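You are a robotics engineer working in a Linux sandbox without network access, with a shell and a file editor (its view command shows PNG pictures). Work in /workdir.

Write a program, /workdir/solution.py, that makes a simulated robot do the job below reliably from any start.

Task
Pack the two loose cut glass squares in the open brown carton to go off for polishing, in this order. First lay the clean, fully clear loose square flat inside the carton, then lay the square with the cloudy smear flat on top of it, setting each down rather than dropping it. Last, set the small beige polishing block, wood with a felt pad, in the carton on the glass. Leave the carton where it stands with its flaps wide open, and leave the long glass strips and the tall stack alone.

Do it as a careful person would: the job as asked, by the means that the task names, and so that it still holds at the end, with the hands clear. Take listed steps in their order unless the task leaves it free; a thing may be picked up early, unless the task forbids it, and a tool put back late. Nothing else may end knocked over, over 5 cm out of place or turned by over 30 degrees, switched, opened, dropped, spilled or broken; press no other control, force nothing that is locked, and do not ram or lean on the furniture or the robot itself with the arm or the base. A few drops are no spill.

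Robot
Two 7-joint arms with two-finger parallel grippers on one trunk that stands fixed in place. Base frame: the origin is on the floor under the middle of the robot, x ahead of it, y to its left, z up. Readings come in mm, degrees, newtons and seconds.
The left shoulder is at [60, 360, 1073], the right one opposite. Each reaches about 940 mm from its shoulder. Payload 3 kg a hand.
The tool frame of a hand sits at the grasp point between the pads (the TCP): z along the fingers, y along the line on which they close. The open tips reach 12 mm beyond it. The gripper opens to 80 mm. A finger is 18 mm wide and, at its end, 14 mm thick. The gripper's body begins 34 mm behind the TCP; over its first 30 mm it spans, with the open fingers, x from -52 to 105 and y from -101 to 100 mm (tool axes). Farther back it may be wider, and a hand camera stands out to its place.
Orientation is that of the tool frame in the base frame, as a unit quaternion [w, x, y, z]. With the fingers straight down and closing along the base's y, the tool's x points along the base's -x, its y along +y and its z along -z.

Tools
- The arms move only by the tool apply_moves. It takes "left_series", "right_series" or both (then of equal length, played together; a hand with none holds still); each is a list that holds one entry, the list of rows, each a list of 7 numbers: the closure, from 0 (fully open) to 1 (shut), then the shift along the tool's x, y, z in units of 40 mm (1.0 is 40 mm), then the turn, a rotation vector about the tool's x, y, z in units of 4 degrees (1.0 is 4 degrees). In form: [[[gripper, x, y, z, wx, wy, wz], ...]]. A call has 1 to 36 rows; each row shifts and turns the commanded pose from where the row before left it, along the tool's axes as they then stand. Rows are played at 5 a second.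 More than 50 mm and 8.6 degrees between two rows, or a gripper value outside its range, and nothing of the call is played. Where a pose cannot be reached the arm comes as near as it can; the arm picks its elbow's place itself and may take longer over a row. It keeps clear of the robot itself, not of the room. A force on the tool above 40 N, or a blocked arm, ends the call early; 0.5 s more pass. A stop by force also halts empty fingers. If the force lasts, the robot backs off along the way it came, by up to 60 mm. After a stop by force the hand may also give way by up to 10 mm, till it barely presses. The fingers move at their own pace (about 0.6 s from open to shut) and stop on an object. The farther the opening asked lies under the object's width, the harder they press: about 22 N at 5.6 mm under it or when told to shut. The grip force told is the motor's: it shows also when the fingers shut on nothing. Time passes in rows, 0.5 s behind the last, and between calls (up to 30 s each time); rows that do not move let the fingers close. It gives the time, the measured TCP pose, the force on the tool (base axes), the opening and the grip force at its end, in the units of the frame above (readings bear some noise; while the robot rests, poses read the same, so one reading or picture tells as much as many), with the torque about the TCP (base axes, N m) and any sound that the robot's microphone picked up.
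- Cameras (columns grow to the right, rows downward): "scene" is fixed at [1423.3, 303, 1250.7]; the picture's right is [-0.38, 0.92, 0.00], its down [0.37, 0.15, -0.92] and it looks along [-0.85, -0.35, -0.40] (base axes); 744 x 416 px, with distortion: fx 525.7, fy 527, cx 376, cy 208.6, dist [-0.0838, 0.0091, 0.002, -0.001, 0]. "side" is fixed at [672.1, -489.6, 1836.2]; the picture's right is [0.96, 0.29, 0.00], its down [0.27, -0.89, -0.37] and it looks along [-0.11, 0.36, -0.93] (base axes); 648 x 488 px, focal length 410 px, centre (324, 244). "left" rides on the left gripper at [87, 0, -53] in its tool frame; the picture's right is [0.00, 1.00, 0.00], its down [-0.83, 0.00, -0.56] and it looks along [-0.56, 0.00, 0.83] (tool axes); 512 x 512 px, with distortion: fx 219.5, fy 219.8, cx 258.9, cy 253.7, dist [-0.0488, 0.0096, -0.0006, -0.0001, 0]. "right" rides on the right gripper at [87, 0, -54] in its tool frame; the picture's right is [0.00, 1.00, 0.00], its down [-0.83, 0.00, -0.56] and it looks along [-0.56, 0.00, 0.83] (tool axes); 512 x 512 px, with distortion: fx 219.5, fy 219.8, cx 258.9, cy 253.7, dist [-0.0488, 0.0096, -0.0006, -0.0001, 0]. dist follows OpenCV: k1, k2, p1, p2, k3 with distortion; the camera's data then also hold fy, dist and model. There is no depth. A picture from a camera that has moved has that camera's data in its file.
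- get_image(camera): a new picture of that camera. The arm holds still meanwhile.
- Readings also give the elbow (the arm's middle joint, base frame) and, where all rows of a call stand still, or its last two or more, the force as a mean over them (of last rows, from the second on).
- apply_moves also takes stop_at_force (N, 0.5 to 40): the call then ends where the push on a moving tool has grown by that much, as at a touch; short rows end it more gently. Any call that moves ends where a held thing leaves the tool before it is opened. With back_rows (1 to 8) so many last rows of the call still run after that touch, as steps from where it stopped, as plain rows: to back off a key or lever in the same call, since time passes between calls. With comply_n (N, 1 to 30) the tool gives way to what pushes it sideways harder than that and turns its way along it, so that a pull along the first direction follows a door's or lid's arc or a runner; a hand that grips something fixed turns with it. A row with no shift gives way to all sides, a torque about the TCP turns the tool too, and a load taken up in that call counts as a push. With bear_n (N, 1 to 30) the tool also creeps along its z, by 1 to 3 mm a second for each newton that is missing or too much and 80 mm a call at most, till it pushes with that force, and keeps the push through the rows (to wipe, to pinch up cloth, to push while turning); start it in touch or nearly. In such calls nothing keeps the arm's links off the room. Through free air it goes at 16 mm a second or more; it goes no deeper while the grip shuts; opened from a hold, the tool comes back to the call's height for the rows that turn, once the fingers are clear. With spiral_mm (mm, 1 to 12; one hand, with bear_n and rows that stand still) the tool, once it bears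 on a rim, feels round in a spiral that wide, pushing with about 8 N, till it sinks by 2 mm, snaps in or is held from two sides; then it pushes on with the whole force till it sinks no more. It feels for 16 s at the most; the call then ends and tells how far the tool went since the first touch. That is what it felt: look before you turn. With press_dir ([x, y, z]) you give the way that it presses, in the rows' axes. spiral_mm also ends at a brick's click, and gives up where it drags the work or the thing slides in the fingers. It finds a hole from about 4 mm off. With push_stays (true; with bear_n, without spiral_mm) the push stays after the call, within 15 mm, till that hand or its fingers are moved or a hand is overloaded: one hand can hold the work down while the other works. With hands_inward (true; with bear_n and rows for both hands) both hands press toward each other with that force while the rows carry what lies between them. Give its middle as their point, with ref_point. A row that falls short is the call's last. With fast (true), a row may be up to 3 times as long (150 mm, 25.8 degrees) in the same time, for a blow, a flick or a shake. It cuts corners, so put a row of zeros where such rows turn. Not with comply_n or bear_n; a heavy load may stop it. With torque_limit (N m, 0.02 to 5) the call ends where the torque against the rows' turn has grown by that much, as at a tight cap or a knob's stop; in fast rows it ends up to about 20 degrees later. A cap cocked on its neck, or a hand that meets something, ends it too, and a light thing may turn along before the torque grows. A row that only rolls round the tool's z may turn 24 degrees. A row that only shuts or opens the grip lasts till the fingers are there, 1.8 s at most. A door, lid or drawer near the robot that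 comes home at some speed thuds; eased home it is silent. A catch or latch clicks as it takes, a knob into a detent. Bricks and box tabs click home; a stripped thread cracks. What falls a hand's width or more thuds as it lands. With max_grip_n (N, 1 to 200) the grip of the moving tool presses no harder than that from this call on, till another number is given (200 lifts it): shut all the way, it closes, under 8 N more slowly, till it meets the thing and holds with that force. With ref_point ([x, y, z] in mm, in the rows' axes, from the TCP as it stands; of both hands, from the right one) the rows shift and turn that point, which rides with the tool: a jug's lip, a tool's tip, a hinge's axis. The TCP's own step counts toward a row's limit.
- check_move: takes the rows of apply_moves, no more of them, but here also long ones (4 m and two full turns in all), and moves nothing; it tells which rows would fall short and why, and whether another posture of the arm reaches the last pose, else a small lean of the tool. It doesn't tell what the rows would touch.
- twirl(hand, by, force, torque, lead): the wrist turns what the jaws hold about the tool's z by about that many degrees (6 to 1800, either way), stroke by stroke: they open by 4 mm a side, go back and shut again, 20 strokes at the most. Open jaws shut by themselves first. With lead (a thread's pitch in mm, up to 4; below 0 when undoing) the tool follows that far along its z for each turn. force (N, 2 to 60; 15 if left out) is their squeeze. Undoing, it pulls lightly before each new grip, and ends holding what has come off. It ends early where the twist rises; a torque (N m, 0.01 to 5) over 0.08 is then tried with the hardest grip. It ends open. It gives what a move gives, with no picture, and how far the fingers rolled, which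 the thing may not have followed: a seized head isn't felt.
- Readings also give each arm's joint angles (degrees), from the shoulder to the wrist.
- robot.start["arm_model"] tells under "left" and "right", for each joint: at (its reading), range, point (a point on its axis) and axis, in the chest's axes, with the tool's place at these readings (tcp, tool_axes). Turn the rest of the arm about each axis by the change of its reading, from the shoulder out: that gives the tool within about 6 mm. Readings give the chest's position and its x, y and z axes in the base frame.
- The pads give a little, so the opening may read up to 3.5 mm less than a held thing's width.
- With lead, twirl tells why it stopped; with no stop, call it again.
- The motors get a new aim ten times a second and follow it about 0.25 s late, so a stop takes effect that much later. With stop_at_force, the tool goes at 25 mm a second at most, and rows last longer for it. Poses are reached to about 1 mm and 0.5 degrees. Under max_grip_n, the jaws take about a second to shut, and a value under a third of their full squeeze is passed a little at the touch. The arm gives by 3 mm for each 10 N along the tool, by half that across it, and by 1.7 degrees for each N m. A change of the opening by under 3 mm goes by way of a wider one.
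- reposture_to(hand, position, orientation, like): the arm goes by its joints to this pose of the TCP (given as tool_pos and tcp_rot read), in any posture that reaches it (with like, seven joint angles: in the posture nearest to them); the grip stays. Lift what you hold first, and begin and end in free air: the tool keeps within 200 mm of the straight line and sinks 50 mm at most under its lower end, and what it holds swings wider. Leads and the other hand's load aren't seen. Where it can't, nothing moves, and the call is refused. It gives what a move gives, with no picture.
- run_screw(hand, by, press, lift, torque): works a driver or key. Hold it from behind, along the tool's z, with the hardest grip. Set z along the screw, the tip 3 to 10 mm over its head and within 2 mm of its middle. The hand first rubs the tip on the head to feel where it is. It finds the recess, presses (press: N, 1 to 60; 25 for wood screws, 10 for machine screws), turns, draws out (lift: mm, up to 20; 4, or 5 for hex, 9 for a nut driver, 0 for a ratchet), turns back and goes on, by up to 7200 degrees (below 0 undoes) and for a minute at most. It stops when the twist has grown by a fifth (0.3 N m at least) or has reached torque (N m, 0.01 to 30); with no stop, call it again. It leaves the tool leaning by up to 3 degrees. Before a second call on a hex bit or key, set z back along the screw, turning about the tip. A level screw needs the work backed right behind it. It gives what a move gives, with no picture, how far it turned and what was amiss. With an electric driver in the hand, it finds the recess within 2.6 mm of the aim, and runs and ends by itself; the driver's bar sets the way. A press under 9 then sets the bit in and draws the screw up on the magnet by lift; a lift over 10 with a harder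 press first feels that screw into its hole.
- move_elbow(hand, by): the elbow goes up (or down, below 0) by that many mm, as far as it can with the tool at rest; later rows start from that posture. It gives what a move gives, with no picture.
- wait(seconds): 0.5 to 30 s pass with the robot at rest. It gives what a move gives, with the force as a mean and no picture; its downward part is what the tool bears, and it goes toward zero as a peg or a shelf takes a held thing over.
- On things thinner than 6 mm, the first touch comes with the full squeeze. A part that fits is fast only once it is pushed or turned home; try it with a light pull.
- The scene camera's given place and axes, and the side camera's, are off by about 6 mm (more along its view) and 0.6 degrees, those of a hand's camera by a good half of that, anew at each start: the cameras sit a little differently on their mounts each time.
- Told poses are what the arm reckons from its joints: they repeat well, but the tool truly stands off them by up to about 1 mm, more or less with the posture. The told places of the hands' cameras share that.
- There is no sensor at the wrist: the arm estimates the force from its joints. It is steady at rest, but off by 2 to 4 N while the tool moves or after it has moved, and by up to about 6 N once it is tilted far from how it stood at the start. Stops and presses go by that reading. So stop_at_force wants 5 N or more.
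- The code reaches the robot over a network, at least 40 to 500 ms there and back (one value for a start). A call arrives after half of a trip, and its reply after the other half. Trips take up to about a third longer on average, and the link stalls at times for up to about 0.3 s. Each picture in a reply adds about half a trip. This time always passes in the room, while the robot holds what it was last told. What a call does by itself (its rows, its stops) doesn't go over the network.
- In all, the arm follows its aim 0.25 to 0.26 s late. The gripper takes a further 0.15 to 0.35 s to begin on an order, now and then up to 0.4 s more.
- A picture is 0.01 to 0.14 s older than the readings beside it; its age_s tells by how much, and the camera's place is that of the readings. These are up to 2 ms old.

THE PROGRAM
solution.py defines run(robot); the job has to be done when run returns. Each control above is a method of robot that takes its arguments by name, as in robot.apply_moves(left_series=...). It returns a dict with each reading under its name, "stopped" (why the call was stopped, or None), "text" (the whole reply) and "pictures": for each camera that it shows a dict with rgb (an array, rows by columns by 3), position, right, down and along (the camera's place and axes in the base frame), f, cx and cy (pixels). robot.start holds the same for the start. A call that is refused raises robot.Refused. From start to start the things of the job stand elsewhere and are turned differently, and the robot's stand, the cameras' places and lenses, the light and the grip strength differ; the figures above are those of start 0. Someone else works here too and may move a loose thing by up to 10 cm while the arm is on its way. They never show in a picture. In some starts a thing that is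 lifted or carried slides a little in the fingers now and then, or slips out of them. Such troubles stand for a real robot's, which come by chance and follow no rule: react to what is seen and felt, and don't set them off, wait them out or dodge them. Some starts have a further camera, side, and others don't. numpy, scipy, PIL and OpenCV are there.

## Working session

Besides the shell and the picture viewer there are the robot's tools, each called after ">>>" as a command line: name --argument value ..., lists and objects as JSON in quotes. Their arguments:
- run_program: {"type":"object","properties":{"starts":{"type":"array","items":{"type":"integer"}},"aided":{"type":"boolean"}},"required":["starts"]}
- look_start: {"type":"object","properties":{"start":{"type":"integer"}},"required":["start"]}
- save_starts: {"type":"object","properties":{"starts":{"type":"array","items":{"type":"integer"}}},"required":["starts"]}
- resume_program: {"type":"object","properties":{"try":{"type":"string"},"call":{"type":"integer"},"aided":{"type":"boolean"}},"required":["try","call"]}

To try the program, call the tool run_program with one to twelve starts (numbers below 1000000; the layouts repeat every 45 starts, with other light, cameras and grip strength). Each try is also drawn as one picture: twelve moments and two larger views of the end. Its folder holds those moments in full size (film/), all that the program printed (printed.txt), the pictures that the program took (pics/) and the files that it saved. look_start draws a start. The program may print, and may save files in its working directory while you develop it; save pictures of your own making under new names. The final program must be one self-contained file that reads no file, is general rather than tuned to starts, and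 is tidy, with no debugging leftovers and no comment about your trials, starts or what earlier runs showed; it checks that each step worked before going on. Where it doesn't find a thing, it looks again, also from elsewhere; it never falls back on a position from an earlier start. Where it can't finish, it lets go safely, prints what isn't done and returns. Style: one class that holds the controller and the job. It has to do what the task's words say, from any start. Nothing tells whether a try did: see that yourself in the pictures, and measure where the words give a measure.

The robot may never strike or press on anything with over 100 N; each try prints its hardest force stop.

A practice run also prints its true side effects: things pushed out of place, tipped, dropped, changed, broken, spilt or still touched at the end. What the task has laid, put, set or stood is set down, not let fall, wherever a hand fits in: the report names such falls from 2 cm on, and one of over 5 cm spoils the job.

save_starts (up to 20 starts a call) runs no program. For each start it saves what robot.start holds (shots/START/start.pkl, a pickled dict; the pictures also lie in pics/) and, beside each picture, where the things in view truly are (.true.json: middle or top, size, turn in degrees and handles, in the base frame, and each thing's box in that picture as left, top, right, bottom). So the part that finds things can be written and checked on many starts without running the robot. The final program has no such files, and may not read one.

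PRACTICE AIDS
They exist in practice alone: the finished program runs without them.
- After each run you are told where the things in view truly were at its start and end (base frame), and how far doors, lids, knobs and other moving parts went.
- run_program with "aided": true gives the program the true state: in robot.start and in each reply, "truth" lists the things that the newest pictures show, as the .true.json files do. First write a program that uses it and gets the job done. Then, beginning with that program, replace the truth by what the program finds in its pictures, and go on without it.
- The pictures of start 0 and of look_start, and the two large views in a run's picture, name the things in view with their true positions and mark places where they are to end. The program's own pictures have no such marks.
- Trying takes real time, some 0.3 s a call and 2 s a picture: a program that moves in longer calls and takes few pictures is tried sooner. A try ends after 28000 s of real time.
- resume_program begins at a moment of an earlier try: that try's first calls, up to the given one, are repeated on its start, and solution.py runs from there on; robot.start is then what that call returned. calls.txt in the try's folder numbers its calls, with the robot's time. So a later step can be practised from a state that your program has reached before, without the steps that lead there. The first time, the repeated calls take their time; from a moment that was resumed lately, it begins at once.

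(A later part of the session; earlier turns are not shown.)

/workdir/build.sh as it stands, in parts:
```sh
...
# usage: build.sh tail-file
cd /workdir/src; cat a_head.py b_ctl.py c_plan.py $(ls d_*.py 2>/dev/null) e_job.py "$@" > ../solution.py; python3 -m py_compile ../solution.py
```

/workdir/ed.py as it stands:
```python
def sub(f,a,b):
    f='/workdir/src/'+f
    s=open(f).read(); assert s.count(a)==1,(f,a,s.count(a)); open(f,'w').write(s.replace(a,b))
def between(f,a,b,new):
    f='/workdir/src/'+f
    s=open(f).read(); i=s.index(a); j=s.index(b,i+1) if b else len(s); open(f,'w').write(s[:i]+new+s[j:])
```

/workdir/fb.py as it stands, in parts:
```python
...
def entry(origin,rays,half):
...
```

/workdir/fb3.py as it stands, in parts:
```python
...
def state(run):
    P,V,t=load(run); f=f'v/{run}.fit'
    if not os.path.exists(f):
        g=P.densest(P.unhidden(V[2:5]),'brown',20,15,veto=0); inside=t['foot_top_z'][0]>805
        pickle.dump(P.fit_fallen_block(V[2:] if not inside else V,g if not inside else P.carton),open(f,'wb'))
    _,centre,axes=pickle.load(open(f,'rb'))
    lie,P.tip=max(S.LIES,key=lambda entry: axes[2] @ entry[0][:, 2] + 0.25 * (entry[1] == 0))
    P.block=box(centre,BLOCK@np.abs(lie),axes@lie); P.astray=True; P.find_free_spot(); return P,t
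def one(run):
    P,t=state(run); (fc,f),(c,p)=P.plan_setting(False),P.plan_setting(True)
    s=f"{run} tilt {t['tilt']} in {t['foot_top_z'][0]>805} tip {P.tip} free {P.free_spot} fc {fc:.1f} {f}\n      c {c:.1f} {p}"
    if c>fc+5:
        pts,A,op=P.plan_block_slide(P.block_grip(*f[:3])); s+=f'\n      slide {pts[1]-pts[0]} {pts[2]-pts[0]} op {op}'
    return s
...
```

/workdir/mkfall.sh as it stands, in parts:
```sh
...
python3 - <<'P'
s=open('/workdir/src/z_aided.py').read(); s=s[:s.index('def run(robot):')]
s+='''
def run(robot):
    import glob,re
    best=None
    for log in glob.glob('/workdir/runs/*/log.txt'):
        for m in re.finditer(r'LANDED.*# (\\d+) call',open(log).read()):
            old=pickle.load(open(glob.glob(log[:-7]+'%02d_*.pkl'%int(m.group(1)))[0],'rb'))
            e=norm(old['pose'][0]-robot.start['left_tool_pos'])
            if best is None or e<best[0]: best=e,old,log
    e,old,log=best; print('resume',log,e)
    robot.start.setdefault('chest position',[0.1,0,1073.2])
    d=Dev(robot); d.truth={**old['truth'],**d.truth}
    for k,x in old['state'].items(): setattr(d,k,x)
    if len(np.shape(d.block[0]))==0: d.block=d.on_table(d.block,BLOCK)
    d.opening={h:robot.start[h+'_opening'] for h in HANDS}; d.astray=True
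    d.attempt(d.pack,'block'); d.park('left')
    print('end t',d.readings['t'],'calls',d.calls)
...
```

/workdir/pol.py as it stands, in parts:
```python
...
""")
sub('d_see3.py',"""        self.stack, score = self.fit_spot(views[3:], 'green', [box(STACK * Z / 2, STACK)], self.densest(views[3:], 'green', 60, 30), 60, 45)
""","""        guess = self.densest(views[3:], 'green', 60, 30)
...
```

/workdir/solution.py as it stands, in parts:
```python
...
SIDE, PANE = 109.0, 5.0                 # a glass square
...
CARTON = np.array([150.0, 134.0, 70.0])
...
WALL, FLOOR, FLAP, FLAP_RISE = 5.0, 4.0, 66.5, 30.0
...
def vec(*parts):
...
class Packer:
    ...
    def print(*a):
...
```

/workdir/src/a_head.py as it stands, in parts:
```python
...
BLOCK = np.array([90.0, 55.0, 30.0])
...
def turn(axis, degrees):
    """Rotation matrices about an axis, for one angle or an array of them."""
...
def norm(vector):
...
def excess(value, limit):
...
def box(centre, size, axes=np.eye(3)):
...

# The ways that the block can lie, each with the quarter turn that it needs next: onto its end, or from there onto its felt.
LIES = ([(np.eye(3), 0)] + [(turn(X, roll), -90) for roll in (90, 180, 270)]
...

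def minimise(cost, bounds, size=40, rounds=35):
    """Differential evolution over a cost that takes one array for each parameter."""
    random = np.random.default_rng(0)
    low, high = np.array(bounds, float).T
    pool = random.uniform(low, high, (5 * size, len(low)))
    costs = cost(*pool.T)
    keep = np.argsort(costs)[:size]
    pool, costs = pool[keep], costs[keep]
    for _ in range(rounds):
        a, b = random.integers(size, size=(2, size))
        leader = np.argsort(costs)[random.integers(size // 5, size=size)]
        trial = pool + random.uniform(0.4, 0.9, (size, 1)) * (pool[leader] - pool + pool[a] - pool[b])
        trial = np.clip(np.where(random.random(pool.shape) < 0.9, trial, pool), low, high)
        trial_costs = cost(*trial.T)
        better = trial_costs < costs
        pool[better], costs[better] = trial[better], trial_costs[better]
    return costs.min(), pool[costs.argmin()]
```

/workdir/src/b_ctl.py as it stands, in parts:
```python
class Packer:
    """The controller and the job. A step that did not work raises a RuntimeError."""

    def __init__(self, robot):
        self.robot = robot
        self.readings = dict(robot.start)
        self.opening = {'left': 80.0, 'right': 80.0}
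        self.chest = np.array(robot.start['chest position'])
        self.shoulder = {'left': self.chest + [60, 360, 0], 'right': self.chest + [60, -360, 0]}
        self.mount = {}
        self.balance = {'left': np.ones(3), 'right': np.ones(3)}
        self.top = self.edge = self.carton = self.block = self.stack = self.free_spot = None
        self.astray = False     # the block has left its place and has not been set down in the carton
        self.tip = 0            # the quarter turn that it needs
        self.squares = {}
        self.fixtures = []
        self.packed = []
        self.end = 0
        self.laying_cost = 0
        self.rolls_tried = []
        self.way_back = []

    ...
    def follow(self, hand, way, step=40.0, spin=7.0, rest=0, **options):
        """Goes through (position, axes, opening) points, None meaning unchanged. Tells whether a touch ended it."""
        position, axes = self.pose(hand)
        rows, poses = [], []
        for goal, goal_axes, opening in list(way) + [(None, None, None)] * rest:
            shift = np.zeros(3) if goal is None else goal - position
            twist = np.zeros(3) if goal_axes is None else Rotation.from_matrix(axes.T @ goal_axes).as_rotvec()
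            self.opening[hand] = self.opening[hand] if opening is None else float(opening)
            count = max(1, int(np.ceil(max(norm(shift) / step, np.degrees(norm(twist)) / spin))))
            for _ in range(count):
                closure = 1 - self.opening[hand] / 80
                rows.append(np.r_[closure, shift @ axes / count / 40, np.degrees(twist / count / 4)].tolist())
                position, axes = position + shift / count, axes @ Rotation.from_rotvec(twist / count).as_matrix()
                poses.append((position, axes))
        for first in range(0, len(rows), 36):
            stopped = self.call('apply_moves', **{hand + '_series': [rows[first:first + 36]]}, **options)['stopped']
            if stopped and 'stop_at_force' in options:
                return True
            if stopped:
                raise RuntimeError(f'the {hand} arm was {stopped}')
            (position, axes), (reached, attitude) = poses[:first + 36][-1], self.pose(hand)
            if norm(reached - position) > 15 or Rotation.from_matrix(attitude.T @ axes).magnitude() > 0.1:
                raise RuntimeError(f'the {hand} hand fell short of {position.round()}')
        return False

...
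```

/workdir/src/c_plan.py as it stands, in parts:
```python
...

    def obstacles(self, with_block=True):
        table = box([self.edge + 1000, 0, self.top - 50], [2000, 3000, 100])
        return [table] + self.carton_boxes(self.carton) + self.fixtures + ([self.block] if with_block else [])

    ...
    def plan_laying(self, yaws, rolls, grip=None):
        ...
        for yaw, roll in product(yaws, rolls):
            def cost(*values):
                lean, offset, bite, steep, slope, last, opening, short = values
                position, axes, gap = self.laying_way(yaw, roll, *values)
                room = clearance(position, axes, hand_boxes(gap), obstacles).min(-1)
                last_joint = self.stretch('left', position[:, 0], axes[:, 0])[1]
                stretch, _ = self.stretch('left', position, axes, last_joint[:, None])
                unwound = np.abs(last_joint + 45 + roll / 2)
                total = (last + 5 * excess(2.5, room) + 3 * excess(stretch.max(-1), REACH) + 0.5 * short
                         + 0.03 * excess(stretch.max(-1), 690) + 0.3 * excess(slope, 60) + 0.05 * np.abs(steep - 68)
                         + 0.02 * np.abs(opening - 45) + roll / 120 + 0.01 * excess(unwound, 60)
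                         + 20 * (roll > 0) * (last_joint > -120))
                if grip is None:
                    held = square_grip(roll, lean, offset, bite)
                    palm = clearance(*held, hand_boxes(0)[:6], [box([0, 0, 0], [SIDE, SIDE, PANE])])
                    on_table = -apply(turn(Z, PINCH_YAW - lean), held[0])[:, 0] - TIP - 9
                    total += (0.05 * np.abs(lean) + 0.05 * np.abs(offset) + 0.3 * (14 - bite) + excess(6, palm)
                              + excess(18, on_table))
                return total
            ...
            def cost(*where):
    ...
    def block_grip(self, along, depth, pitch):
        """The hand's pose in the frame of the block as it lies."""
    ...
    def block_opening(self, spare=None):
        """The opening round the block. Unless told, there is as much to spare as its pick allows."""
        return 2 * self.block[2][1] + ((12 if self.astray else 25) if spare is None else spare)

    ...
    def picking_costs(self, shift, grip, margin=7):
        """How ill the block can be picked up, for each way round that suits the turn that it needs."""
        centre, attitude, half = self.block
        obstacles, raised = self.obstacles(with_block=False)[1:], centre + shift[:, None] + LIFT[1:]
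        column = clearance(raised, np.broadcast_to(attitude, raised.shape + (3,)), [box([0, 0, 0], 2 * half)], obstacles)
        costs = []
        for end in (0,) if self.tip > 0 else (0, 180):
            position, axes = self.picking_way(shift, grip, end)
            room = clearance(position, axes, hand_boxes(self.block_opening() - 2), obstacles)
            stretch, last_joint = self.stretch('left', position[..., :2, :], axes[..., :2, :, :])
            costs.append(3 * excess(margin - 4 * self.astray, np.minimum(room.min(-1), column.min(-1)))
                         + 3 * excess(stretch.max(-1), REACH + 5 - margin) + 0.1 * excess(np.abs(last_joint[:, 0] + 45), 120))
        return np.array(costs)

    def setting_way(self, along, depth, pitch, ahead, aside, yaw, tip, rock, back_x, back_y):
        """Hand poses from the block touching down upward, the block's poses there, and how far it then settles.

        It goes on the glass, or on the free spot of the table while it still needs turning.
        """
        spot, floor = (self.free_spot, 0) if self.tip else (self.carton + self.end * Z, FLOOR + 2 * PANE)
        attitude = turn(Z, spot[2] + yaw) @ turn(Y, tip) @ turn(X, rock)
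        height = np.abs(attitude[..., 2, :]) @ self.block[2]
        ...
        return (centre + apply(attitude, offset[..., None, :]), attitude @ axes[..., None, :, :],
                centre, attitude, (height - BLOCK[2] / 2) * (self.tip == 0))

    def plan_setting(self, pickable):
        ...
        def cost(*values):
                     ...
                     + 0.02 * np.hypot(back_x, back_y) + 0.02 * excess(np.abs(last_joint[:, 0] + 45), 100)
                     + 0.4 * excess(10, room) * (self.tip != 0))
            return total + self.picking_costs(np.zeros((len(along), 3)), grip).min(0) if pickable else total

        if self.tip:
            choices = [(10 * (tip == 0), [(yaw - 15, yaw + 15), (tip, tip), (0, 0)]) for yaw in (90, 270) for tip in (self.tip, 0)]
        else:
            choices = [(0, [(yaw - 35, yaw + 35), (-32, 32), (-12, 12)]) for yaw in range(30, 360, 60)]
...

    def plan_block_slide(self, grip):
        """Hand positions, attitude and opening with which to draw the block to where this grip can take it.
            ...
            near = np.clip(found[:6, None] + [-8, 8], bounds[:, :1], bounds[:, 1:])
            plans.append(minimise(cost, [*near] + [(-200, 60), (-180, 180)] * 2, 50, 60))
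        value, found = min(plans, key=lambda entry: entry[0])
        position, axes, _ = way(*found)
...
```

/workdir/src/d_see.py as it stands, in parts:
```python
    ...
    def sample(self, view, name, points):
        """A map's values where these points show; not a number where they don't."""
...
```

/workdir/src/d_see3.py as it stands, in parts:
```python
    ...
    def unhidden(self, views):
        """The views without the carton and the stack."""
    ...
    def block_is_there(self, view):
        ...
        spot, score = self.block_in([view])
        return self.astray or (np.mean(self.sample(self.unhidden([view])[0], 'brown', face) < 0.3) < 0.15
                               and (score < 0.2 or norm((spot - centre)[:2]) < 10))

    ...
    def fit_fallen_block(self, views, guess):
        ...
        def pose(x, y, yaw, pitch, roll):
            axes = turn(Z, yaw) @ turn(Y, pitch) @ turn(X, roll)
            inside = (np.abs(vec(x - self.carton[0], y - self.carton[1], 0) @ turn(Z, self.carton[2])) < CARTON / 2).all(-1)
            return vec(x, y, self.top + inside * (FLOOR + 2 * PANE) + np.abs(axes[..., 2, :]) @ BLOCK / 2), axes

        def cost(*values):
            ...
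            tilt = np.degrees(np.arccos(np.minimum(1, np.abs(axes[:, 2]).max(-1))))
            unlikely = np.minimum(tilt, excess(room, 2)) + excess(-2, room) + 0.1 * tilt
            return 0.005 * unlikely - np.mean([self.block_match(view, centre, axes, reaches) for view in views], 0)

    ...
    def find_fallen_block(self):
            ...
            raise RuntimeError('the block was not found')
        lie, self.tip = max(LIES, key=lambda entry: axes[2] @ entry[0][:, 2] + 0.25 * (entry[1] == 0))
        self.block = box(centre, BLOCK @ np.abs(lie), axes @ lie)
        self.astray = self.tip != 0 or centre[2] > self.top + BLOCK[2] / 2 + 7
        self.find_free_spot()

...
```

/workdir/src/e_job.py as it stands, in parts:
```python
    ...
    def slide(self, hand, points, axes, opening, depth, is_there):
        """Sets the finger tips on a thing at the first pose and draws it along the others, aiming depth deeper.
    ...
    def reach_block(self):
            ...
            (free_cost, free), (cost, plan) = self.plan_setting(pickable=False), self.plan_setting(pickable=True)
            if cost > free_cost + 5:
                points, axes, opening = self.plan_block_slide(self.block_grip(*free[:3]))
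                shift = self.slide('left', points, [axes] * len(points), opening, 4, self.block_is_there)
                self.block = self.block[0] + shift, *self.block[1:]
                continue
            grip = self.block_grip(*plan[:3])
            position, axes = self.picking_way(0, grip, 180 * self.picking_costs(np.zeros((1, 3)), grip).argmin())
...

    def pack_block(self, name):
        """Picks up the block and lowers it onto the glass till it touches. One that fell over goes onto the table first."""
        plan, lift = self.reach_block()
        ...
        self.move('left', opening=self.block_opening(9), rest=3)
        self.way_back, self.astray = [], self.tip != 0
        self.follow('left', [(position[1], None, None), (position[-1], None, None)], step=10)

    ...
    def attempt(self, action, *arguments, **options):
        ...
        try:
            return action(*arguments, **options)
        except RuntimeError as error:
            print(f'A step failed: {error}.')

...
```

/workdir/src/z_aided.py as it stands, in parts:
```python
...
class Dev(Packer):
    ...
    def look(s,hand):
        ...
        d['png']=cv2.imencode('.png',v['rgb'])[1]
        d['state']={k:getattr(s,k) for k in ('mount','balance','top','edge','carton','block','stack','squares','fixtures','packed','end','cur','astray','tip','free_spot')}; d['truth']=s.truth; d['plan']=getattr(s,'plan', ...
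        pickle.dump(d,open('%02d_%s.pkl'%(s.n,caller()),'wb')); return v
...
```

```bash
cd /workdir && python3 - <<'E'
from ed import sub,between
A='a_head.py'
between(A,"# The ways that the block can lie","\n\ndef minimise(",'''# The ways that the block can lie, with the turns to try on it: onto its end, from there onto its felt, or none at all.
LIES = ([(np.eye(3), (0,))] + [(turn(X, roll), (-90, 0)) for roll in (90, 180, 270)]
        + [(turn(Z, yaw) @ turn(Y, 90), (90, 0)) for yaw in (0, 180)])
''')
B='b_ctl.py'
sub(B,"        self.tip = 0            # the quarter turn that it needs\n","        self.tips = ()          # the turns to try on it, unless it lies upright on the table\n")
sub(B,"closure = 1 - self.opening[hand] / 80","closure = max(0.0, 1 - self.opening[hand] / 80)")
C='c_plan.py'
sub(C,"((12 if self.astray else 25)","((12 if self.tips else 25)")
sub(C,"(0,) if self.tip > 0 else","(0,) if 90 in self.tips else")
sub(C,"excess(margin - 4 * self.astray, ","excess(margin - 4 * bool(self.tips), ")
sub(C,"It goes on the glass, or on the free spot of the table while it still needs turning.","It goes on the glass; one that has fallen goes on the free spot of the table till it stands upright there.")
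sub(C,"(self.free_spot, 0) if self.tip else","(self.free_spot, 0) if self.tips else")
sub(C,"(height - BLOCK[2] / 2) * (self.tip == 0))","0 if self.tips else height - BLOCK[2] / 2)")
sub(C,"0.4 * excess(10, room) * (self.tip != 0))","0.4 * excess(10, room) * bool(self.tips))")
sub(C,'''        if self.tip:
            choices = [(10 * (tip == 0), [(yaw - 15, yaw + 15), (tip, tip), (0, 0)]) for yaw in (90, 270) for tip in (self.tip, 0)]
''','''        if self.tips:
            choices = [(10 * (tip == 0), [(yaw - 15, yaw + 15), (tip, tip), (0, 0)]) for yaw in (90, 270) for tip in self.tips]
''')
sub(C,"            plans.append(minimise(cost, [*near] + [(-200, 60), (-180, 180)] * 2, 50, 60))\n        value, found =","            plans.append(minimise(cost, [*near] + 2 * ([(-40, 40)] * 2 if self.tips else [(-200, 60), (-180, 180)]), 50, 60))\n        _, found =")
D='d_see3.py'
sub(D,"return self.astray or (np.mean(self.sample(self.unhidden([view])[0], 'brown', face) < 0.3) < 0.15\n                               and (score < 0.2 or norm((spot - centre)[:2]) < 10))",
      "return bool(self.tips) or (np.mean(self.sample(self.unhidden([view])[0], 'brown', face) < 0.3) < 0.15\n                                   and (score < 0.2 or norm((spot - centre)[:2]) < 10))")
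sub(D,"excess(-2, room) + 0.1 * tilt","excess(-2, room) + 0.5 * np.minimum(tilt, 12)")
sub(D,'''        lie, self.tip = max(LIES, key=lambda entry: axes[2] @ entry[0][:, 2] + 0.25 * (entry[1] == 0))
        self.block = box(centre, BLOCK @ np.abs(lie), axes @ lie)
        self.astray = self.tip != 0 or centre[2] > self.top + BLOCK[2] / 2 + 7
''','''        lie, tips = max(LIES, key=lambda entry: axes[2] @ entry[0][:, 2] + 0.25 * (entry[1] == (0,)))
        self.block = box(centre, BLOCK @ np.abs(lie), axes @ lie)
        self.astray = tips != (0,) or centre[2] > self.top + BLOCK[2] / 2 + 7
        self.tips = tips if self.astray else ()
''')
J='e_job.py'
sub(J,'''                shift = self.slide('left', points, [axes] * len(points), opening, 4, self.block_is_there)
                self.block = self.block[0] + shift, *self.block[1:]
                continue
''','''                if norm(points[-1] - points[0]) > 4:
                    shift = self.slide('left', points, [axes] * len(points), opening, 4, self.block_is_there)
                    self.block = self.block[0] + shift, *self.block[1:]
                    continue
                if cost > free_cost + 12:
                    break
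''')
sub(J,"self.way_back, self.astray = [], self.tip != 0","self.way_back, self.astray = [], bool(self.tips)")
sub(J,"One that fell over goes onto the table first.","One that has fallen goes onto the table first.")
sub('z_aided.py',"'astray','tip','free_spot'","'astray','tips','free_spot'")
E
./build.sh z_final.py; sed -i 's/lie,P.tip=max(S.LIES,key=lambda entry: axes\[2\] @ entry\[0\]\[:, 2\] + 0.25 \* (entry\[1\] == 0))/lie,P.tips=max(S.LIES,key=lambda entry: axes[2] @ entry[0][:, 2] + 0.25 * (entry[1] == (0,)))/; s/tip {P.tip}/tips {P.tips}/' fb3.py; rm -f v/*.fit; OMP_NUM_THREADS=1 OPENBLAS_NUM_THREADS=1 python3 fb3.py | grep -v "^047.*xx" | cut -c1-110
```

```text
047_start146 tilt 45 in False tips (0,) free [590.  350.   -1.1] fc 0.0 [  0.    8.    0.    8.   -0.  268.8  
      c 0.0 [  0.    8.    0.    8.   -0.  268.8   0.    0.   -0.   -0. ]
047_start200 tilt 180 in False tips (-90, 0) free [641.  470.   10.7] fc 2.4 [  9.9   8.   46.7   8.    0.  28
      c 0.0 [ -0.   8.   0.   8.   0. 271.   0.   0.   0.  -0.]
047_start201 tilt 138 in True tips (-90, 0) free [590.  350.   -1.1] fc 2.4 [  9.9   8.   46.7   8.    0.  284
      c 36.8 [-31.9   1.    7.9   8.   -0.  257.5   0.    0.   -0.   -0. ]
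      slide [-12.5 -26.5   0. ] [-14.8 -30.8   0. ] op 10.0
047_start202 tilt 90 in False tips (90, 0) free [640.  530.   16.3] fc 2.1 [ -9.4  10.2 -37.5   8.    0.  283.
      c 0.0 [  0.   10.    0.    8.    0.  272.2   0.    0.    0.    0. ]
047_start203 tilt 180 in False tips (-90, 0) free [640. 350.  -1.] fc 2.4 [  9.9   8.   46.7   8.    0.  284.8
      c 3.5 [ 20.1   8.   50.    8.    0.  269.7 -90.    0.    0.    0. ]
047_start204 tilt 45 in True tips (0,) free [590.  430.    7.5] fc 0.0 [  0.    8.    0.    8.   -0.  268.8   
      c 7.0 [-15.1   8.  -11.6   8.1   0.  262.1   0.    0.   -0.3   0.1]
      slide [ -0.9 -10.2   0. ] [-14.8 -10.7   0. ] op 10.0
047_start205 tilt 90 in False tips (-90, 0) free [540.  550.   21.6] fc 2.4 [  9.9   8.   46.7   8.   -0.  275
      c 27.1 [ 31.9   1.   37.6   8.    0.  255.  -90.    0.    0.   -0. ]
      slide [-13.4  39.9   0. ] [-17.1  51.8   0. ] op 10.0
047_start206 tilt 180 in False tips (-90, 0) free [590.  350.   -1.1] fc 2.4 [  9.9   8.   46.7   8.    0.  28
      c 4.6 [ 31.5   9.5  50.    8.   -0.  273.2 -90.    0.    0.    0. ]
047_start207 tilt 90 in False tips (-90, 0) free [590.  550.   19.7] fc 2.4 [  9.9   8.   46.7   8.   -0.  275
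      c 12.5 [ 31.9   9.   50.    8.    0.  272.9 -90.    0.   -0.   -0. ]
      slide [-12.1  10.3   0. ] [-26.5  22.5   0. ] op 10.0
047_start208 tilt 90 in False tips (-90, 0) free [590.  350.   -1.1] fc 2.4 [  9.9   8.   46.7   8.   -0.  275
      c 9.7 [  7.3   1.1  24.2   8.   -0.  260.5   0.    0.    0.   -0. ]
      slide [-27.1   3.7   0. ] [-31.1   4.2   0. ] op 10.0
047_start209 tilt 0 in True tips (0,) free [541.  510.   17.3] fc 0.0 [  0.    8.    0.    8.   -0.  268.8   0
      c 5.0 [  0.    3.9   3.9   8.   -0.  271.8   0.    0.    0.   -0. ]
      slide [-0.1  0.1  0. ] [0.1 0.1 0. ] op 10.0
047_start211 tilt 180 in True tips (-90, 0) free [540.  630.   29.4] fc 2.4 [  9.9   8.   46.7   8.    0.  284
      c 32.8 [ -0.    8.    0.6   8.    0.  279.1   0.    0.   -0.    0. ]
      slide [11.1  5.2  0. ] [10.8  5.5  0. ] op 10.0
```

```bash
cd /workdir && sed -i 's/excess(margin - 4 \* bool(self.tips), /excess(margin - 5 * bool(self.tips), /' src/c_plan.py && ./mkfall.sh && echo ok
```

```text
ok
```

>>> resume_program --try "047_start204" --call 109 --aided true

```text
start 204: the program ran to its end; ended at 1243 s after 227 calls; force stops 0; side effects: wiper pad was dropped, not set down; felt polishing block was let fall 9 cm into its place; picture: runs/057_start204/film.png
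truly, at the start (base frame, mm): single glass square middle [626.0, -222.0, 802.0], turned 178.0 degrees; small carton top [786.0, 133.0, 804.0], turned 20.0 degrees; smeared glass square middle [621.0, -564.0, 802.0], turned 0.0 degrees; felt polishing block middle [891.0, 331.0, 815.0], turned 19.0 degrees; carton back flap middle [753.0, 223.0, 886.0], turned to 150.0 degrees (shut 0.0, open 150.0); first square of the single glass strip middle [552.0, -47.0, 802.0], turned -91.0 degrees; first square of the left glass strip middle [806.0, -388.0, 802.0], turned -90.0 degrees; small carton middle [786.0, 133.0, 835.0], turned 20.0 degrees; carton front flap middle [819.0, 42.0, 886.0], turned to 150.0 degrees (shut 0.0, open 150.0); second square of the single glass strip middle [661.0, -49.0, 802.0], turned -91.0 degrees; first square of the middle glass strip middle [806.0, -498.0, 802.0], turned -90.0 degrees; third square of the single glass strip middle [770.0, -51.0, 802.0], turned -91.0 degrees; second square of the left glass strip middle [915.0, -388.0, 802.0], turned -90.0 degrees
truly, at the end (base frame, mm): single glass square middle [803.0, 138.0, 806.0], turned -160.0 degrees; small carton top [788.0, 135.0, 804.0], turned 20.0 degrees; smeared glass square middle [804.0, 137.0, 811.0], turned 20.0 degrees; felt polishing block middle [790.0, 131.0, 829.0], turned -73.0 degrees; carton back flap middle [756.0, 226.0, 886.0], turned to 150.0 degrees (shut 0.0, open 150.0); first square of the single glass strip middle [552.0, -47.0, 802.0], turned -91.0 degrees; small carton middle [788.0, 135.0, 835.0], turned 20.0 degrees; carton front flap middle [820.0, 44.0, 886.0], turned to 150.0 degrees (shut 0.0, open 150.0); second square of the single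 glass strip middle [661.0, -49.0, 802.0], turned -91.0 degrees; first square of the middle glass strip middle [806.0, -498.0, 802.0], turned -90.0 degrees; first square of the right glass strip middle [807.0, -608.0, 802.0], turned -90.0 degrees; first square of the left glass strip middle [806.0, -388.0, 802.0], turned -90.0 degrees
truly, parts that move: carton back flap turns from 0 (shut) to 150 (open) degrees: 150 at the start, 150 to 150 on the way, 150 at the end; carton front flap turns from 0 (shut) to 150 (open) degrees: 150 at the start, 150 to 150 on the way, 150 at the end
A step failed: the block could not be reached.
A step failed: the block could not be reached.
A step failed: the block could not be reached.
A step failed: the block could not be reached.
A step failed: the block could not be reached.
A step failed: the block could not be reached.
```

>>> resume_program --try "047_start209" --call 118 --aided true

```text
start 209: the program ran to its end; ended at 489 s after 63 calls; force stops 0; side effects: wiper pad was dropped, not set down; felt polishing block was let fall 8 cm into its place; picture: runs/058_start209/film.png
truly, at the start (base frame, mm): single glass square middle [741.0, -160.0, 802.0], turned -36.0 degrees; small carton top [689.0, 197.0, 804.0], turned -144.0 degrees; smeared glass square middle [516.0, -492.0, 802.0], turned -143.0 degrees; felt polishing block middle [804.0, 393.0, 815.0], turned 84.0 degrees; carton front flap middle [633.0, 275.0, 886.0], turned to 150.0 degrees (shut 0.0, open 150.0); first square of the left glass strip middle [756.0, -338.0, 802.0], turned -90.0 degrees; carton back flap middle [746.0, 119.0, 886.0], turned to 150.0 degrees (shut 0.0, open 150.0); small carton middle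 [689.0, 197.0, 835.0], turned -144.0 degrees; second square of the single glass strip middle [611.0, 1.0, 802.0], turned -91.0 degrees; first square of the single glass strip middle [502.0, 3.0, 802.0], turned -91.0 degrees; first square of the middle glass strip middle [756.0, -448.0, 802.0], turned -90.0 degrees; third square of the single glass strip middle [720.0, -1.0, 802.0], turned -91.0 degrees; second square of the left glass strip middle [865.0, -338.0, 802.0], turned -90.0 degrees; second square of the middle glass strip middle [865.0, -447.0, 802.0], turned -90.0 degrees; fourth square of the single glass strip middle [829.0, -2.0, 802.0], turned -91.0 degrees; first square of the right glass strip middle [757.0, -558.0, 802.0], turned -90.0 degrees
truly, at the end (base frame, mm): single glass square middle [703.0, 205.0, 806.0], turned 36.0 degrees; small carton top [690.0, 197.0, 804.0], turned -144.0 degrees; smeared glass square middle [704.0, 205.0, 811.0], turned -144.0 degrees; felt polishing block middle [693.0, 202.0, 829.0], turned 129.0 degrees; carton front flap middle [633.0, 275.0, 886.0], turned to 150.0 degrees (shut 0.0, open 150.0); small carton middle [690.0, 197.0, 835.0], turned -144.0 degrees; carton back flap middle [746.0, 119.0, 886.0], turned to 150.0 degrees (shut 0.0, open 150.0); first square of the single glass strip middle [502.0, 3.0, 802.0], turned -91.0 degrees; second square of the single glass strip middle [611.0, 1.0, 802.0], turned -91.0 degrees; first square of the right glass strip middle [757.0, -558.0, 802.0], turned -90.0 degrees; first square of the middle glass strip middle [756.0, -448.0, 802.0], turned -90.0 degrees; third square of the single glass strip middle [720.0, -1.0, 802.0], turned -91.0 degrees; first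 square of the left glass strip middle [756.0, -338.0, 802.0], turned -90.0 degrees; first square of the short glass strip middle [774.0, -701.0, 802.0], turned -91.0 degrees
truly, parts that move: carton front flap turns from 0 (shut) to 150 (open) degrees: 150 at the start, 150 to 150 on the way, 150 at the end; carton back flap turns from 0 (shut) to 150 (open) degrees: 150 at the start, 150 to 150 on the way, 150 at the end
```

>>> resume_program --try "047_start201" --call 125 --aided true

```text
start 201: the program ran to its end; ended at 3021 s after 665 calls; force stops 0; side effects: wiper pad tipped; wiper pad was dropped, not set down; felt polishing block was let fall 7 cm into its place; picture: runs/059_start201/film.png
truly, at the start (base frame, mm): single glass square middle [605.0, -219.0, 802.0], turned 35.0 degrees; small carton top [929.0, 244.0, 804.0], turned -133.0 degrees; smeared glass square middle [676.0, -448.0, 802.0], turned -57.0 degrees; felt polishing block middle [708.0, 344.0, 815.0], turned -86.0 degrees; carton front flap middle [858.0, 309.0, 886.0], turned to 150.0 degrees (shut 0.0, open 150.0); first square of the single glass strip middle [552.0, 3.0, 802.0], turned -91.0 degrees; first square of the left glass strip middle [806.0, -338.0, 802.0], turned -90.0 degrees; second square of the single glass strip middle [661.0, 1.0, 802.0], turned -91.0 degrees; small carton middle [929.0, 244.0, 835.0], turned -133.0 degrees; first square of the middle glass strip middle [806.0, -448.0, 802.0], turned -90.0 degrees; third square of the single glass strip middle [770.0, -1.0, 802.0], turned -91.0 degrees; carton back flap middle [1000.0, 179.0, 886.0], turned to 150.0 degrees (shut 0.0, open 150.0)
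truly, at the end (base frame, mm): single glass square middle [948.0, 257.0, 806.0], turned 47.0 degrees; small carton top [936.0, 248.0, 804.0], turned -133.0 degrees; smeared glass square middle [925.0, 237.0, 811.0], turned -43.0 degrees; felt polishing block middle [915.0, 249.0, 829.0], turned 45.0 degrees; first square of the single glass strip middle [552.0, 3.0, 802.0], turned -91.0 degrees; second square of the single glass strip middle [661.0, 1.0, 802.0], turned -91.0 degrees; first square of the right glass strip middle [807.0, -558.0, 802.0], turned -90.0 degrees; first square of the middle glass strip middle [806.0, -448.0, 802.0], turned -90.0 degrees; carton front flap middle [866.0, 314.0, 886.0], turned to 150.0 degrees (shut 0.0, open 150.0)
truly, parts that move: carton front flap turns from 0 (shut) to 150 (open) degrees: 150 at the start, 150 to 150 on the way, 150 at the end; carton back flap turns from 0 (shut) to 150 (open) degrees: 150 at the start, 150 to 150 on the way, 150 at the end
A step failed: the block could not be reached.
A step failed: the block could not be reached.
A step failed: the block could not be reached.
A step failed: the block could not be reached.
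A step failed: the block could not be reached.
A step failed: the block could not be reached.
A step failed: the block could not be reached.
A step failed: the block could not be reached.
A step failed: the block could not be packed.
```

>>> resume_program --try "047_start211" --call 125 --aided true

```text
start 211: the program ran to its end; ended at 1297 s after 245 calls; force stops 0; side effects: wiper pad tipped; picture: runs/060_start211/film.png
truly, at the start (base frame, mm): single glass square middle [598.0, -144.0, 802.0], turned -32.0 degrees; small carton top [583.0, 396.0, 804.0], turned -2.0 degrees; smeared glass square middle [551.0, -442.0, 802.0], turned 163.0 degrees; felt polishing block middle [844.0, 576.0, 815.0], turned -13.0 degrees; carton front flap middle [580.0, 300.0, 886.0], turned to 150.0 degrees (shut 0.0, open 150.0); small carton middle [583.0, 396.0, 835.0], turned -2.0 degrees; carton back flap middle [586.0, 492.0, 886.0], turned to 150.0 degrees (shut 0.0, open 150.0); first square of the single glass strip middle [502.0, 53.0, 802.0], turned -91.0 degrees; second square of the single glass strip middle [611.0, 51.0, 802.0], turned -91.0 degrees; third square of the single glass strip middle [720.0, 49.0, 802.0], turned -91.0 degrees; first square of the left glass strip middle [756.0, -288.0, 802.0], turned -90.0 degrees; fourth square of the single glass strip middle [829.0, 48.0, 802.0], turned -91.0 degrees
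truly, at the end (base frame, mm): single glass square middle [602.0, 394.0, 806.0], turned -2.0 degrees; small carton top [586.0, 396.0, 804.0], turned -2.0 degrees; smeared glass square middle [603.0, 395.0, 811.0], turned 178.0 degrees; felt polishing block middle [605.0, 393.0, 829.0], turned -91.0 degrees; carton front flap middle [582.0, 300.0, 886.0], turned to 150.0 degrees (shut 0.0, open 150.0); first square of the single glass strip middle [502.0, 53.0, 802.0], turned -91.0 degrees; small carton middle [586.0, 396.0, 835.0], turned -2.0 degrees; second square of the single glass strip middle [611.0, 51.0, 802.0], turned -91.0 degrees; carton back flap middle [590.0, 493.0, 886.0], turned to 150.0 degrees (shut 0.0, open 150.0); first square of the right glass strip middle [757.0, -508.0, 802.0], turned -90.0 degrees; third square of the single glass strip middle [720.0, 49.0, 802.0], turned -91.0 degrees; first square of the middle glass strip middle [756.0, -398.0, 802.0], turned -90.0 degrees; first square of the short glass strip middle [774.0, -651.0, 802.0], turned -91.0 degrees
truly, parts that move: carton front flap turns from 0 (shut) to 150 (open) degrees: 150 at the start, 150 to 150 on the way, 150 at the end; carton back flap turns from 0 (shut) to 150 (open) degrees: 150 at the start, 150 to 150 on the way, 150 at the end
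A step failed: the block could not be reached.
A step failed: the block could not be reached.
A step failed: the block could not be reached.
A step failed: the block could not be reached.
A step failed: the block could not be reached.
A step failed: the block could not be reached.
A step failed: the left arm was stopped in row 8 (left hand): the held thing left the tool; the commanded pose is now the measured one.
A step failed: the fingers met something on their way to the block.
A step failed: the block could not be packed.
```

```bash
cd /workdir; grep "^fallen 0.[1-9]\|setting.*True\|slide\|step\|pack_" runs/057_start204/log.txt | cut -c1-140 | head -34; echo; grep "^fallen 0.[1-9]\|setting.*True\|slide\|step" runs/060_start211/log.txt | cut -c1-140 | head -8; uptime
```

```text
fallen 0.292 [759.4 154.  856.6] tilt 44 (array([0.4, 1. , 0.6]), 45, [814.0, 899.0]) 18s # 9
setting 6.0 True [-15.2   8.  -10.8   8.   -0.  267.    0.    0.    0.    0. ]
block slide [769.  141.  879.6 767.6 139.7 879.6 755.2 131.  879.6] 10.0
fallen 0.315 [745.2 146.  855.5] tilt 42 (array([0.2, 1. , 0.5]), 41, [813.0, 897.0]) 18s # 19
setting 12.1 True [ 31.9   4.6  41.9   8.    0.  274.9   0.    0.   -0.   -0. ]
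block slide [755.7 133.4 879.  759.8 132.2 879.  752.9 131.4 879. ] 10.0
A step failed: the block could not be reached.
fallen 0.321 [745.3 146.2 855.1] tilt 41 (array([0.3, 1.2, 0.1]), 41, [813.0, 897.0]) 17s # 30
setting 12.8 True [ 31.9   4.   41.2   8.    0.  280.7   0.    0.    0.   -0. ]
block slide [755.8 133.6 878.8 759.3 132.  878.8 752.6 131.3 878.8] 10.0
A step failed: the block could not be reached.
fallen 0.318 [745.  146.1 855.3] tilt 41 (array([0. , 1.1, 0.3]), 41, [813.0, 897.0]) 16s # 41
setting 12.7 True [ 31.9   4.1  41.3   8.    0.  268.5   0.    0.    0.    0. ]
block slide [755.5 133.6 879.  758.2 132.9 879.  752.6 131.4 879. ] 10.0
A step failed: the block could not be reached.
fallen 0.315 [744.9 145.7 855.2] tilt 41 (array([-0.1,  0.7,  0.2]), 41, [813.0, 897.0]) 15s # 52
setting 12.7 True [ 31.9   4.1  41.3   8.   -0.  274.5   0.    0.   -0.   -0. ]
block slide [755.5 133.1 878.8 758.9 132.2 878.8 752.5 130.9 878.8] 10.0
A step failed: the block could not be reached.
fallen 0.312 [744.7 145.7 855.2] tilt 41 (array([-0.3,  0.7,  0.2]), 41, [813.0, 897.0]) 19s # 63
setting 12.6 True [ 31.9   4.2  41.3   8.    0.  266.5   0.    0.   -0.    0. ]
block slide [755.3 133.1 878.8 759.5 131.5 878.8 752.5 131.  878.8] 10.0
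A step failed: the block could not be reached.
fallen 0.314 [744.9 146.  855.3] tilt 41 (array([-0.1,  1. ,  0.3]), 41, [813.0, 897.0]) 16s # 74
setting 12.8 True [ 31.9   4.   41.3   8.   -0.  264.8   0.    0.    0.   -0. ]
block slide [755.4 133.5 879.  759.4 132.  879.  752.5 131.4 879. ] 10.0
A step failed: the block could not be reached.
fallen 0.326 [744.8 146.  855.4] tilt 42 (array([-0.2,  1. ,  0.4]), 41, [813.0, 897.0]) 17s # 85
setting 11.7 True [ 31.9   4.9  42.1   8.    0.  272.5   0.    0.   -0.    0. ]
block slide [755.4 133.4 878.9 759.4 131.  878.9 752.9 131.5 878.9] 10.0
pack_   t 1102 inhand [17.7  0.8 29.5] yaw 113.0 tilt 41 [813.0, 897.0] carton [-0.4 -1.   0.8] op 67.5 st 620
pack_   t 1104 inhand [18.  -0.3 29.6] yaw 112.0 tilt 41 [813.0, 896.0] carton [-0.4 -1.   0.8] op 54.6 st 621
pack_   t 1116 inhand [16.6 -0.9 29.4] yaw -79.0 tilt 1 [879.0, 910.0] carton [-0.4 -1.   0.8] op 54.6 st 490
pack_   t 1120 inhand [17.6 -1.  29.7] yaw -79.0 tilt 1 [803.0, 835.0] carton [-0.4 -1.   0.8] op 54.6 st 495

fallen 0.314 [553.5 382.  829.7] tilt 180 (array([1.5, 2. , 0.7]), 180, [814.0, 844.0]) 19s # 9
setting 31.9 True [ -0.    8.    0.3   8.   -0.  273.6   0.    0.    0.    0. ]
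block slide [553.1 389.2 857.8 566.  394.  857.8 566.2 394.2 857.8] 10.0
fallen 0.373 [566.5 386.  829.8] tilt 180 (array([0.5, 2. , 0.8]), 180, [814.0, 844.0]) 15s # 19
setting 27.8 True [  0.    8.    2.4   8.   -0.  283.1   0.    0.    0.   -0. ]
block slide [566.9 393.4 857.8 566.9 393.8 857.8 567.3 394.3 857.8] 10.0
A step failed: the block could not be reached.
fallen 0.376 [566.7 385.3 829.6] tilt 180 (array([0.7, 1.3, 0.6]), 180, [814.0, 844.0]) 18s # 30
 10:26:19 up 16:33,  0 users,  load average: 0.14, 0.28, 0.33
```

```bash
cd /workdir && python3 - <<'E'
from ed import sub,between
sub('c_plan.py',"    def obstacles(self, with_block=True):",'''    def in_carton(self, points):
        return (np.abs((points - self.carton) @ turn(Z, self.carton[2])) < CARTON / 2)[..., :2].all(-1)

    def obstacles(self, with_block=True):''')
between('d_see3.py',"            inside = (np.abs(vec(x - self","\n        def cost(*values):\n            centre, axes = pose",'''            floor = self.top + (FLOOR + 2 * PANE) * self.in_carton(vec(x, y, 0))
            return vec(x, y, floor + np.abs(axes[..., 2, :]) @ BLOCK / 2), axes
''')
J='e_job.py'
between(J,"            if cost > free_cost + 5:","            grip = self.block_grip(*plan[:3])",'''            if cost > free_cost + 5 and not self.in_carton(self.block[0]):
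                points, axes, opening = self.plan_block_slide(self.block_grip(*free[:3]))
                shift = self.slide('left', points, [axes] * len(points), opening, 4, self.block_is_there)
                self.block = self.block[0] + shift, *self.block[1:]
                continue
            if cost > free_cost + 12:
                raise LookupError('the block fell into the carton, and the fingers have no room to take it up again')
''')
sub(J,"        except RuntimeError as error:\n            print(f'Stopped","        except (RuntimeError, LookupError) as error:\n            print(f'Stopped")
sub('b_ctl.py','"""The controller and the job. A step that did not work raises a RuntimeError."""','"""The controller and the job. A step that did not work raises a RuntimeError; a LookupError if no retry can help."""')
E
sed -i "s/    d.attempt(d.pack,'block'); d.park('left')/    try: d.attempt(d.pack,'block')\n    except LookupError as e: print('Stopped',e)\n    d.park('left')/" mkfall.sh; ./mkfall.sh; tail -8 solution.py; awk 'length>128' src/[a-e]_*.py
```

```text
    d=Dev(robot); d.truth={**old['truth'],**d.truth}
    for k,x in old['state'].items(): setattr(d,k,x)
    if len(np.shape(d.block[0]))==0: d.block=d.on_table(d.block,BLOCK)
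    d.opening={h:robot.start[h+'_opening'] for h in HANDS}; d.astray=True
    try: d.attempt(d.pack,'block')
    except LookupError as e: print('Stopped',e)
    d.park('left')
    print('end t',d.readings['t'],'calls',d.calls)
```

>>> resume_program --try "047_start211" --call 125 --aided true

```text
start 211: the program ran to its end; ended at 392 s after 19 calls; force stops 0; side effects: wiper pad tipped; wiper pad was dropped, not set down; felt polishing block was let fall 9 cm into its place; picture: runs/061_start211/film.png
truly, at the start (base frame, mm): single glass square middle [598.0, -144.0, 802.0], turned -32.0 degrees; small carton top [583.0, 396.0, 804.0], turned -2.0 degrees; smeared glass square middle [551.0, -442.0, 802.0], turned 163.0 degrees; felt polishing block middle [844.0, 576.0, 815.0], turned -13.0 degrees; carton front flap middle [580.0, 300.0, 886.0], turned to 150.0 degrees (shut 0.0, open 150.0); small carton middle [583.0, 396.0, 835.0], turned -2.0 degrees; carton back flap middle [586.0, 492.0, 886.0], turned to 150.0 degrees (shut 0.0, open 150.0); first square of the single glass strip middle [502.0, 53.0, 802.0], turned -91.0 degrees; second square of the single glass strip middle [611.0, 51.0, 802.0], turned -91.0 degrees; third square of the single glass strip middle [720.0, 49.0, 802.0], turned -91.0 degrees; first square of the left glass strip middle [756.0, -288.0, 802.0], turned -90.0 degrees; fourth square of the single glass strip middle [829.0, 48.0, 802.0], turned -91.0 degrees
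truly, at the end (base frame, mm): single glass square middle [601.0, 394.0, 806.0], turned -2.0 degrees; small carton top [585.0, 396.0, 804.0], turned -2.0 degrees; smeared glass square middle [601.0, 395.0, 811.0], turned 178.0 degrees; felt polishing block middle [552.0, 380.0, 829.0], turned -93.0 degrees; carton front flap middle [582.0, 300.0, 886.0], turned to 150.0 degrees (shut 0.0, open 150.0); first square of the single glass strip middle [502.0, 53.0, 802.0], turned -91.0 degrees; small carton middle [585.0, 396.0, 835.0], turned -2.0 degrees; second square of the single glass strip middle [611.0, 51.0, 802.0], turned -91.0 degrees; carton back flap middle [589.0, 493.0, 886.0], turned to 150.0 degrees (shut 0.0, open 150.0); first square of the right glass strip middle [757.0, -508.0, 802.0], turned -90.0 degrees; third square of the single glass strip middle [720.0, 49.0, 802.0], turned -91.0 degrees; first square of the middle glass strip middle [756.0, -398.0, 802.0], turned -90.0 degrees; first square of the short glass strip middle [774.0, -651.0, 802.0], turned -91.0 degrees
truly, parts that move: carton front flap turns from 0 (shut) to 150 (open) degrees: 150 at the start, 150 to 150 on the way, 150 at the end; carton back flap turns from 0 (shut) to 150 (open) degrees: 150 at the start, 150 to 150 on the way, 150 at the end
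Stopped the block fell into the carton, and the fingers have no room to take it up again
```

>>> resume_program --try "047_start207" --call 117 --aided true

```text
start 207: the program ran to its end; ended at 663 s after 111 calls; force stops 0; side effects: none; picture: runs/062_start207/film.png
truly, at the start (base frame, mm): single glass square middle [613.0, -234.0, 802.0], turned 98.0 degrees; small carton top [792.0, 318.0, 804.0], turned 140.0 degrees; smeared glass square middle [675.0, -539.0, 802.0], turned -75.0 degrees; felt polishing block middle [711.0, 516.0, 815.0], turned -152.0 degrees; first square of the left glass strip middle [806.0, -338.0, 802.0], turned -90.0 degrees; carton back flap middle [730.0, 244.0, 886.0], turned to 150.0 degrees (shut 0.0, open 150.0); first square of the middle glass strip middle [806.0, -448.0, 802.0], turned -90.0 degrees; first square of the single glass strip middle [552.0, 3.0, 802.0], turned -91.0 degrees; second square of the left glass strip middle [915.0, -338.0, 802.0], turned -90.0 degrees; first square of the right glass strip middle [807.0, -558.0, 802.0], turned -90.0 degrees; second square of the middle glass strip middle [915.0, -447.0, 802.0], turned -90.0 degrees; second square of the single glass strip middle [661.0, 1.0, 802.0], turned -91.0 degrees; third square of the single glass strip middle [770.0, -1.0, 802.0], turned -91.0 degrees; small carton middle [792.0, 318.0, 835.0], turned 140.0 degrees
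truly, at the end (base frame, mm): single glass square middle [805.0, 307.0, 806.0], turned 50.0 degrees; small carton top [793.0, 317.0, 804.0], turned 140.0 degrees; smeared glass square middle [806.0, 308.0, 811.0], turned -130.0 degrees; felt polishing block middle [795.0, 314.0, 829.0], turned -128.0 degrees; carton back flap middle [731.0, 243.0, 886.0], turned to 150.0 degrees (shut 0.0, open 150.0); first square of the single glass strip middle [552.0, 3.0, 802.0], turned -91.0 degrees; second square of the single glass strip middle [661.0, 1.0, 802.0], turned -91.0 degrees; small carton middle [793.0, 317.0, 835.0], turned 140.0 degrees; first square of the right glass strip middle [807.0, -558.0, 802.0], turned -90.0 degrees; first square of the middle glass strip middle [806.0, -448.0, 802.0], turned -90.0 degrees; carton front flap middle [855.0, 391.0, 886.0], turned to 150.0 degrees (shut 0.0, open 150.0); third square of the single glass strip middle [770.0, -1.0, 802.0], turned -91.0 degrees
truly, parts that move: carton back flap turns from 0 (shut) to 150 (open) degrees: 150 at the start, 150 to 150 on the way, 150 at the end; carton front flap turns from 0 (shut) to 150 (open) degrees: 150 at the start, 150 to 150 on the way, 150 at the end
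```

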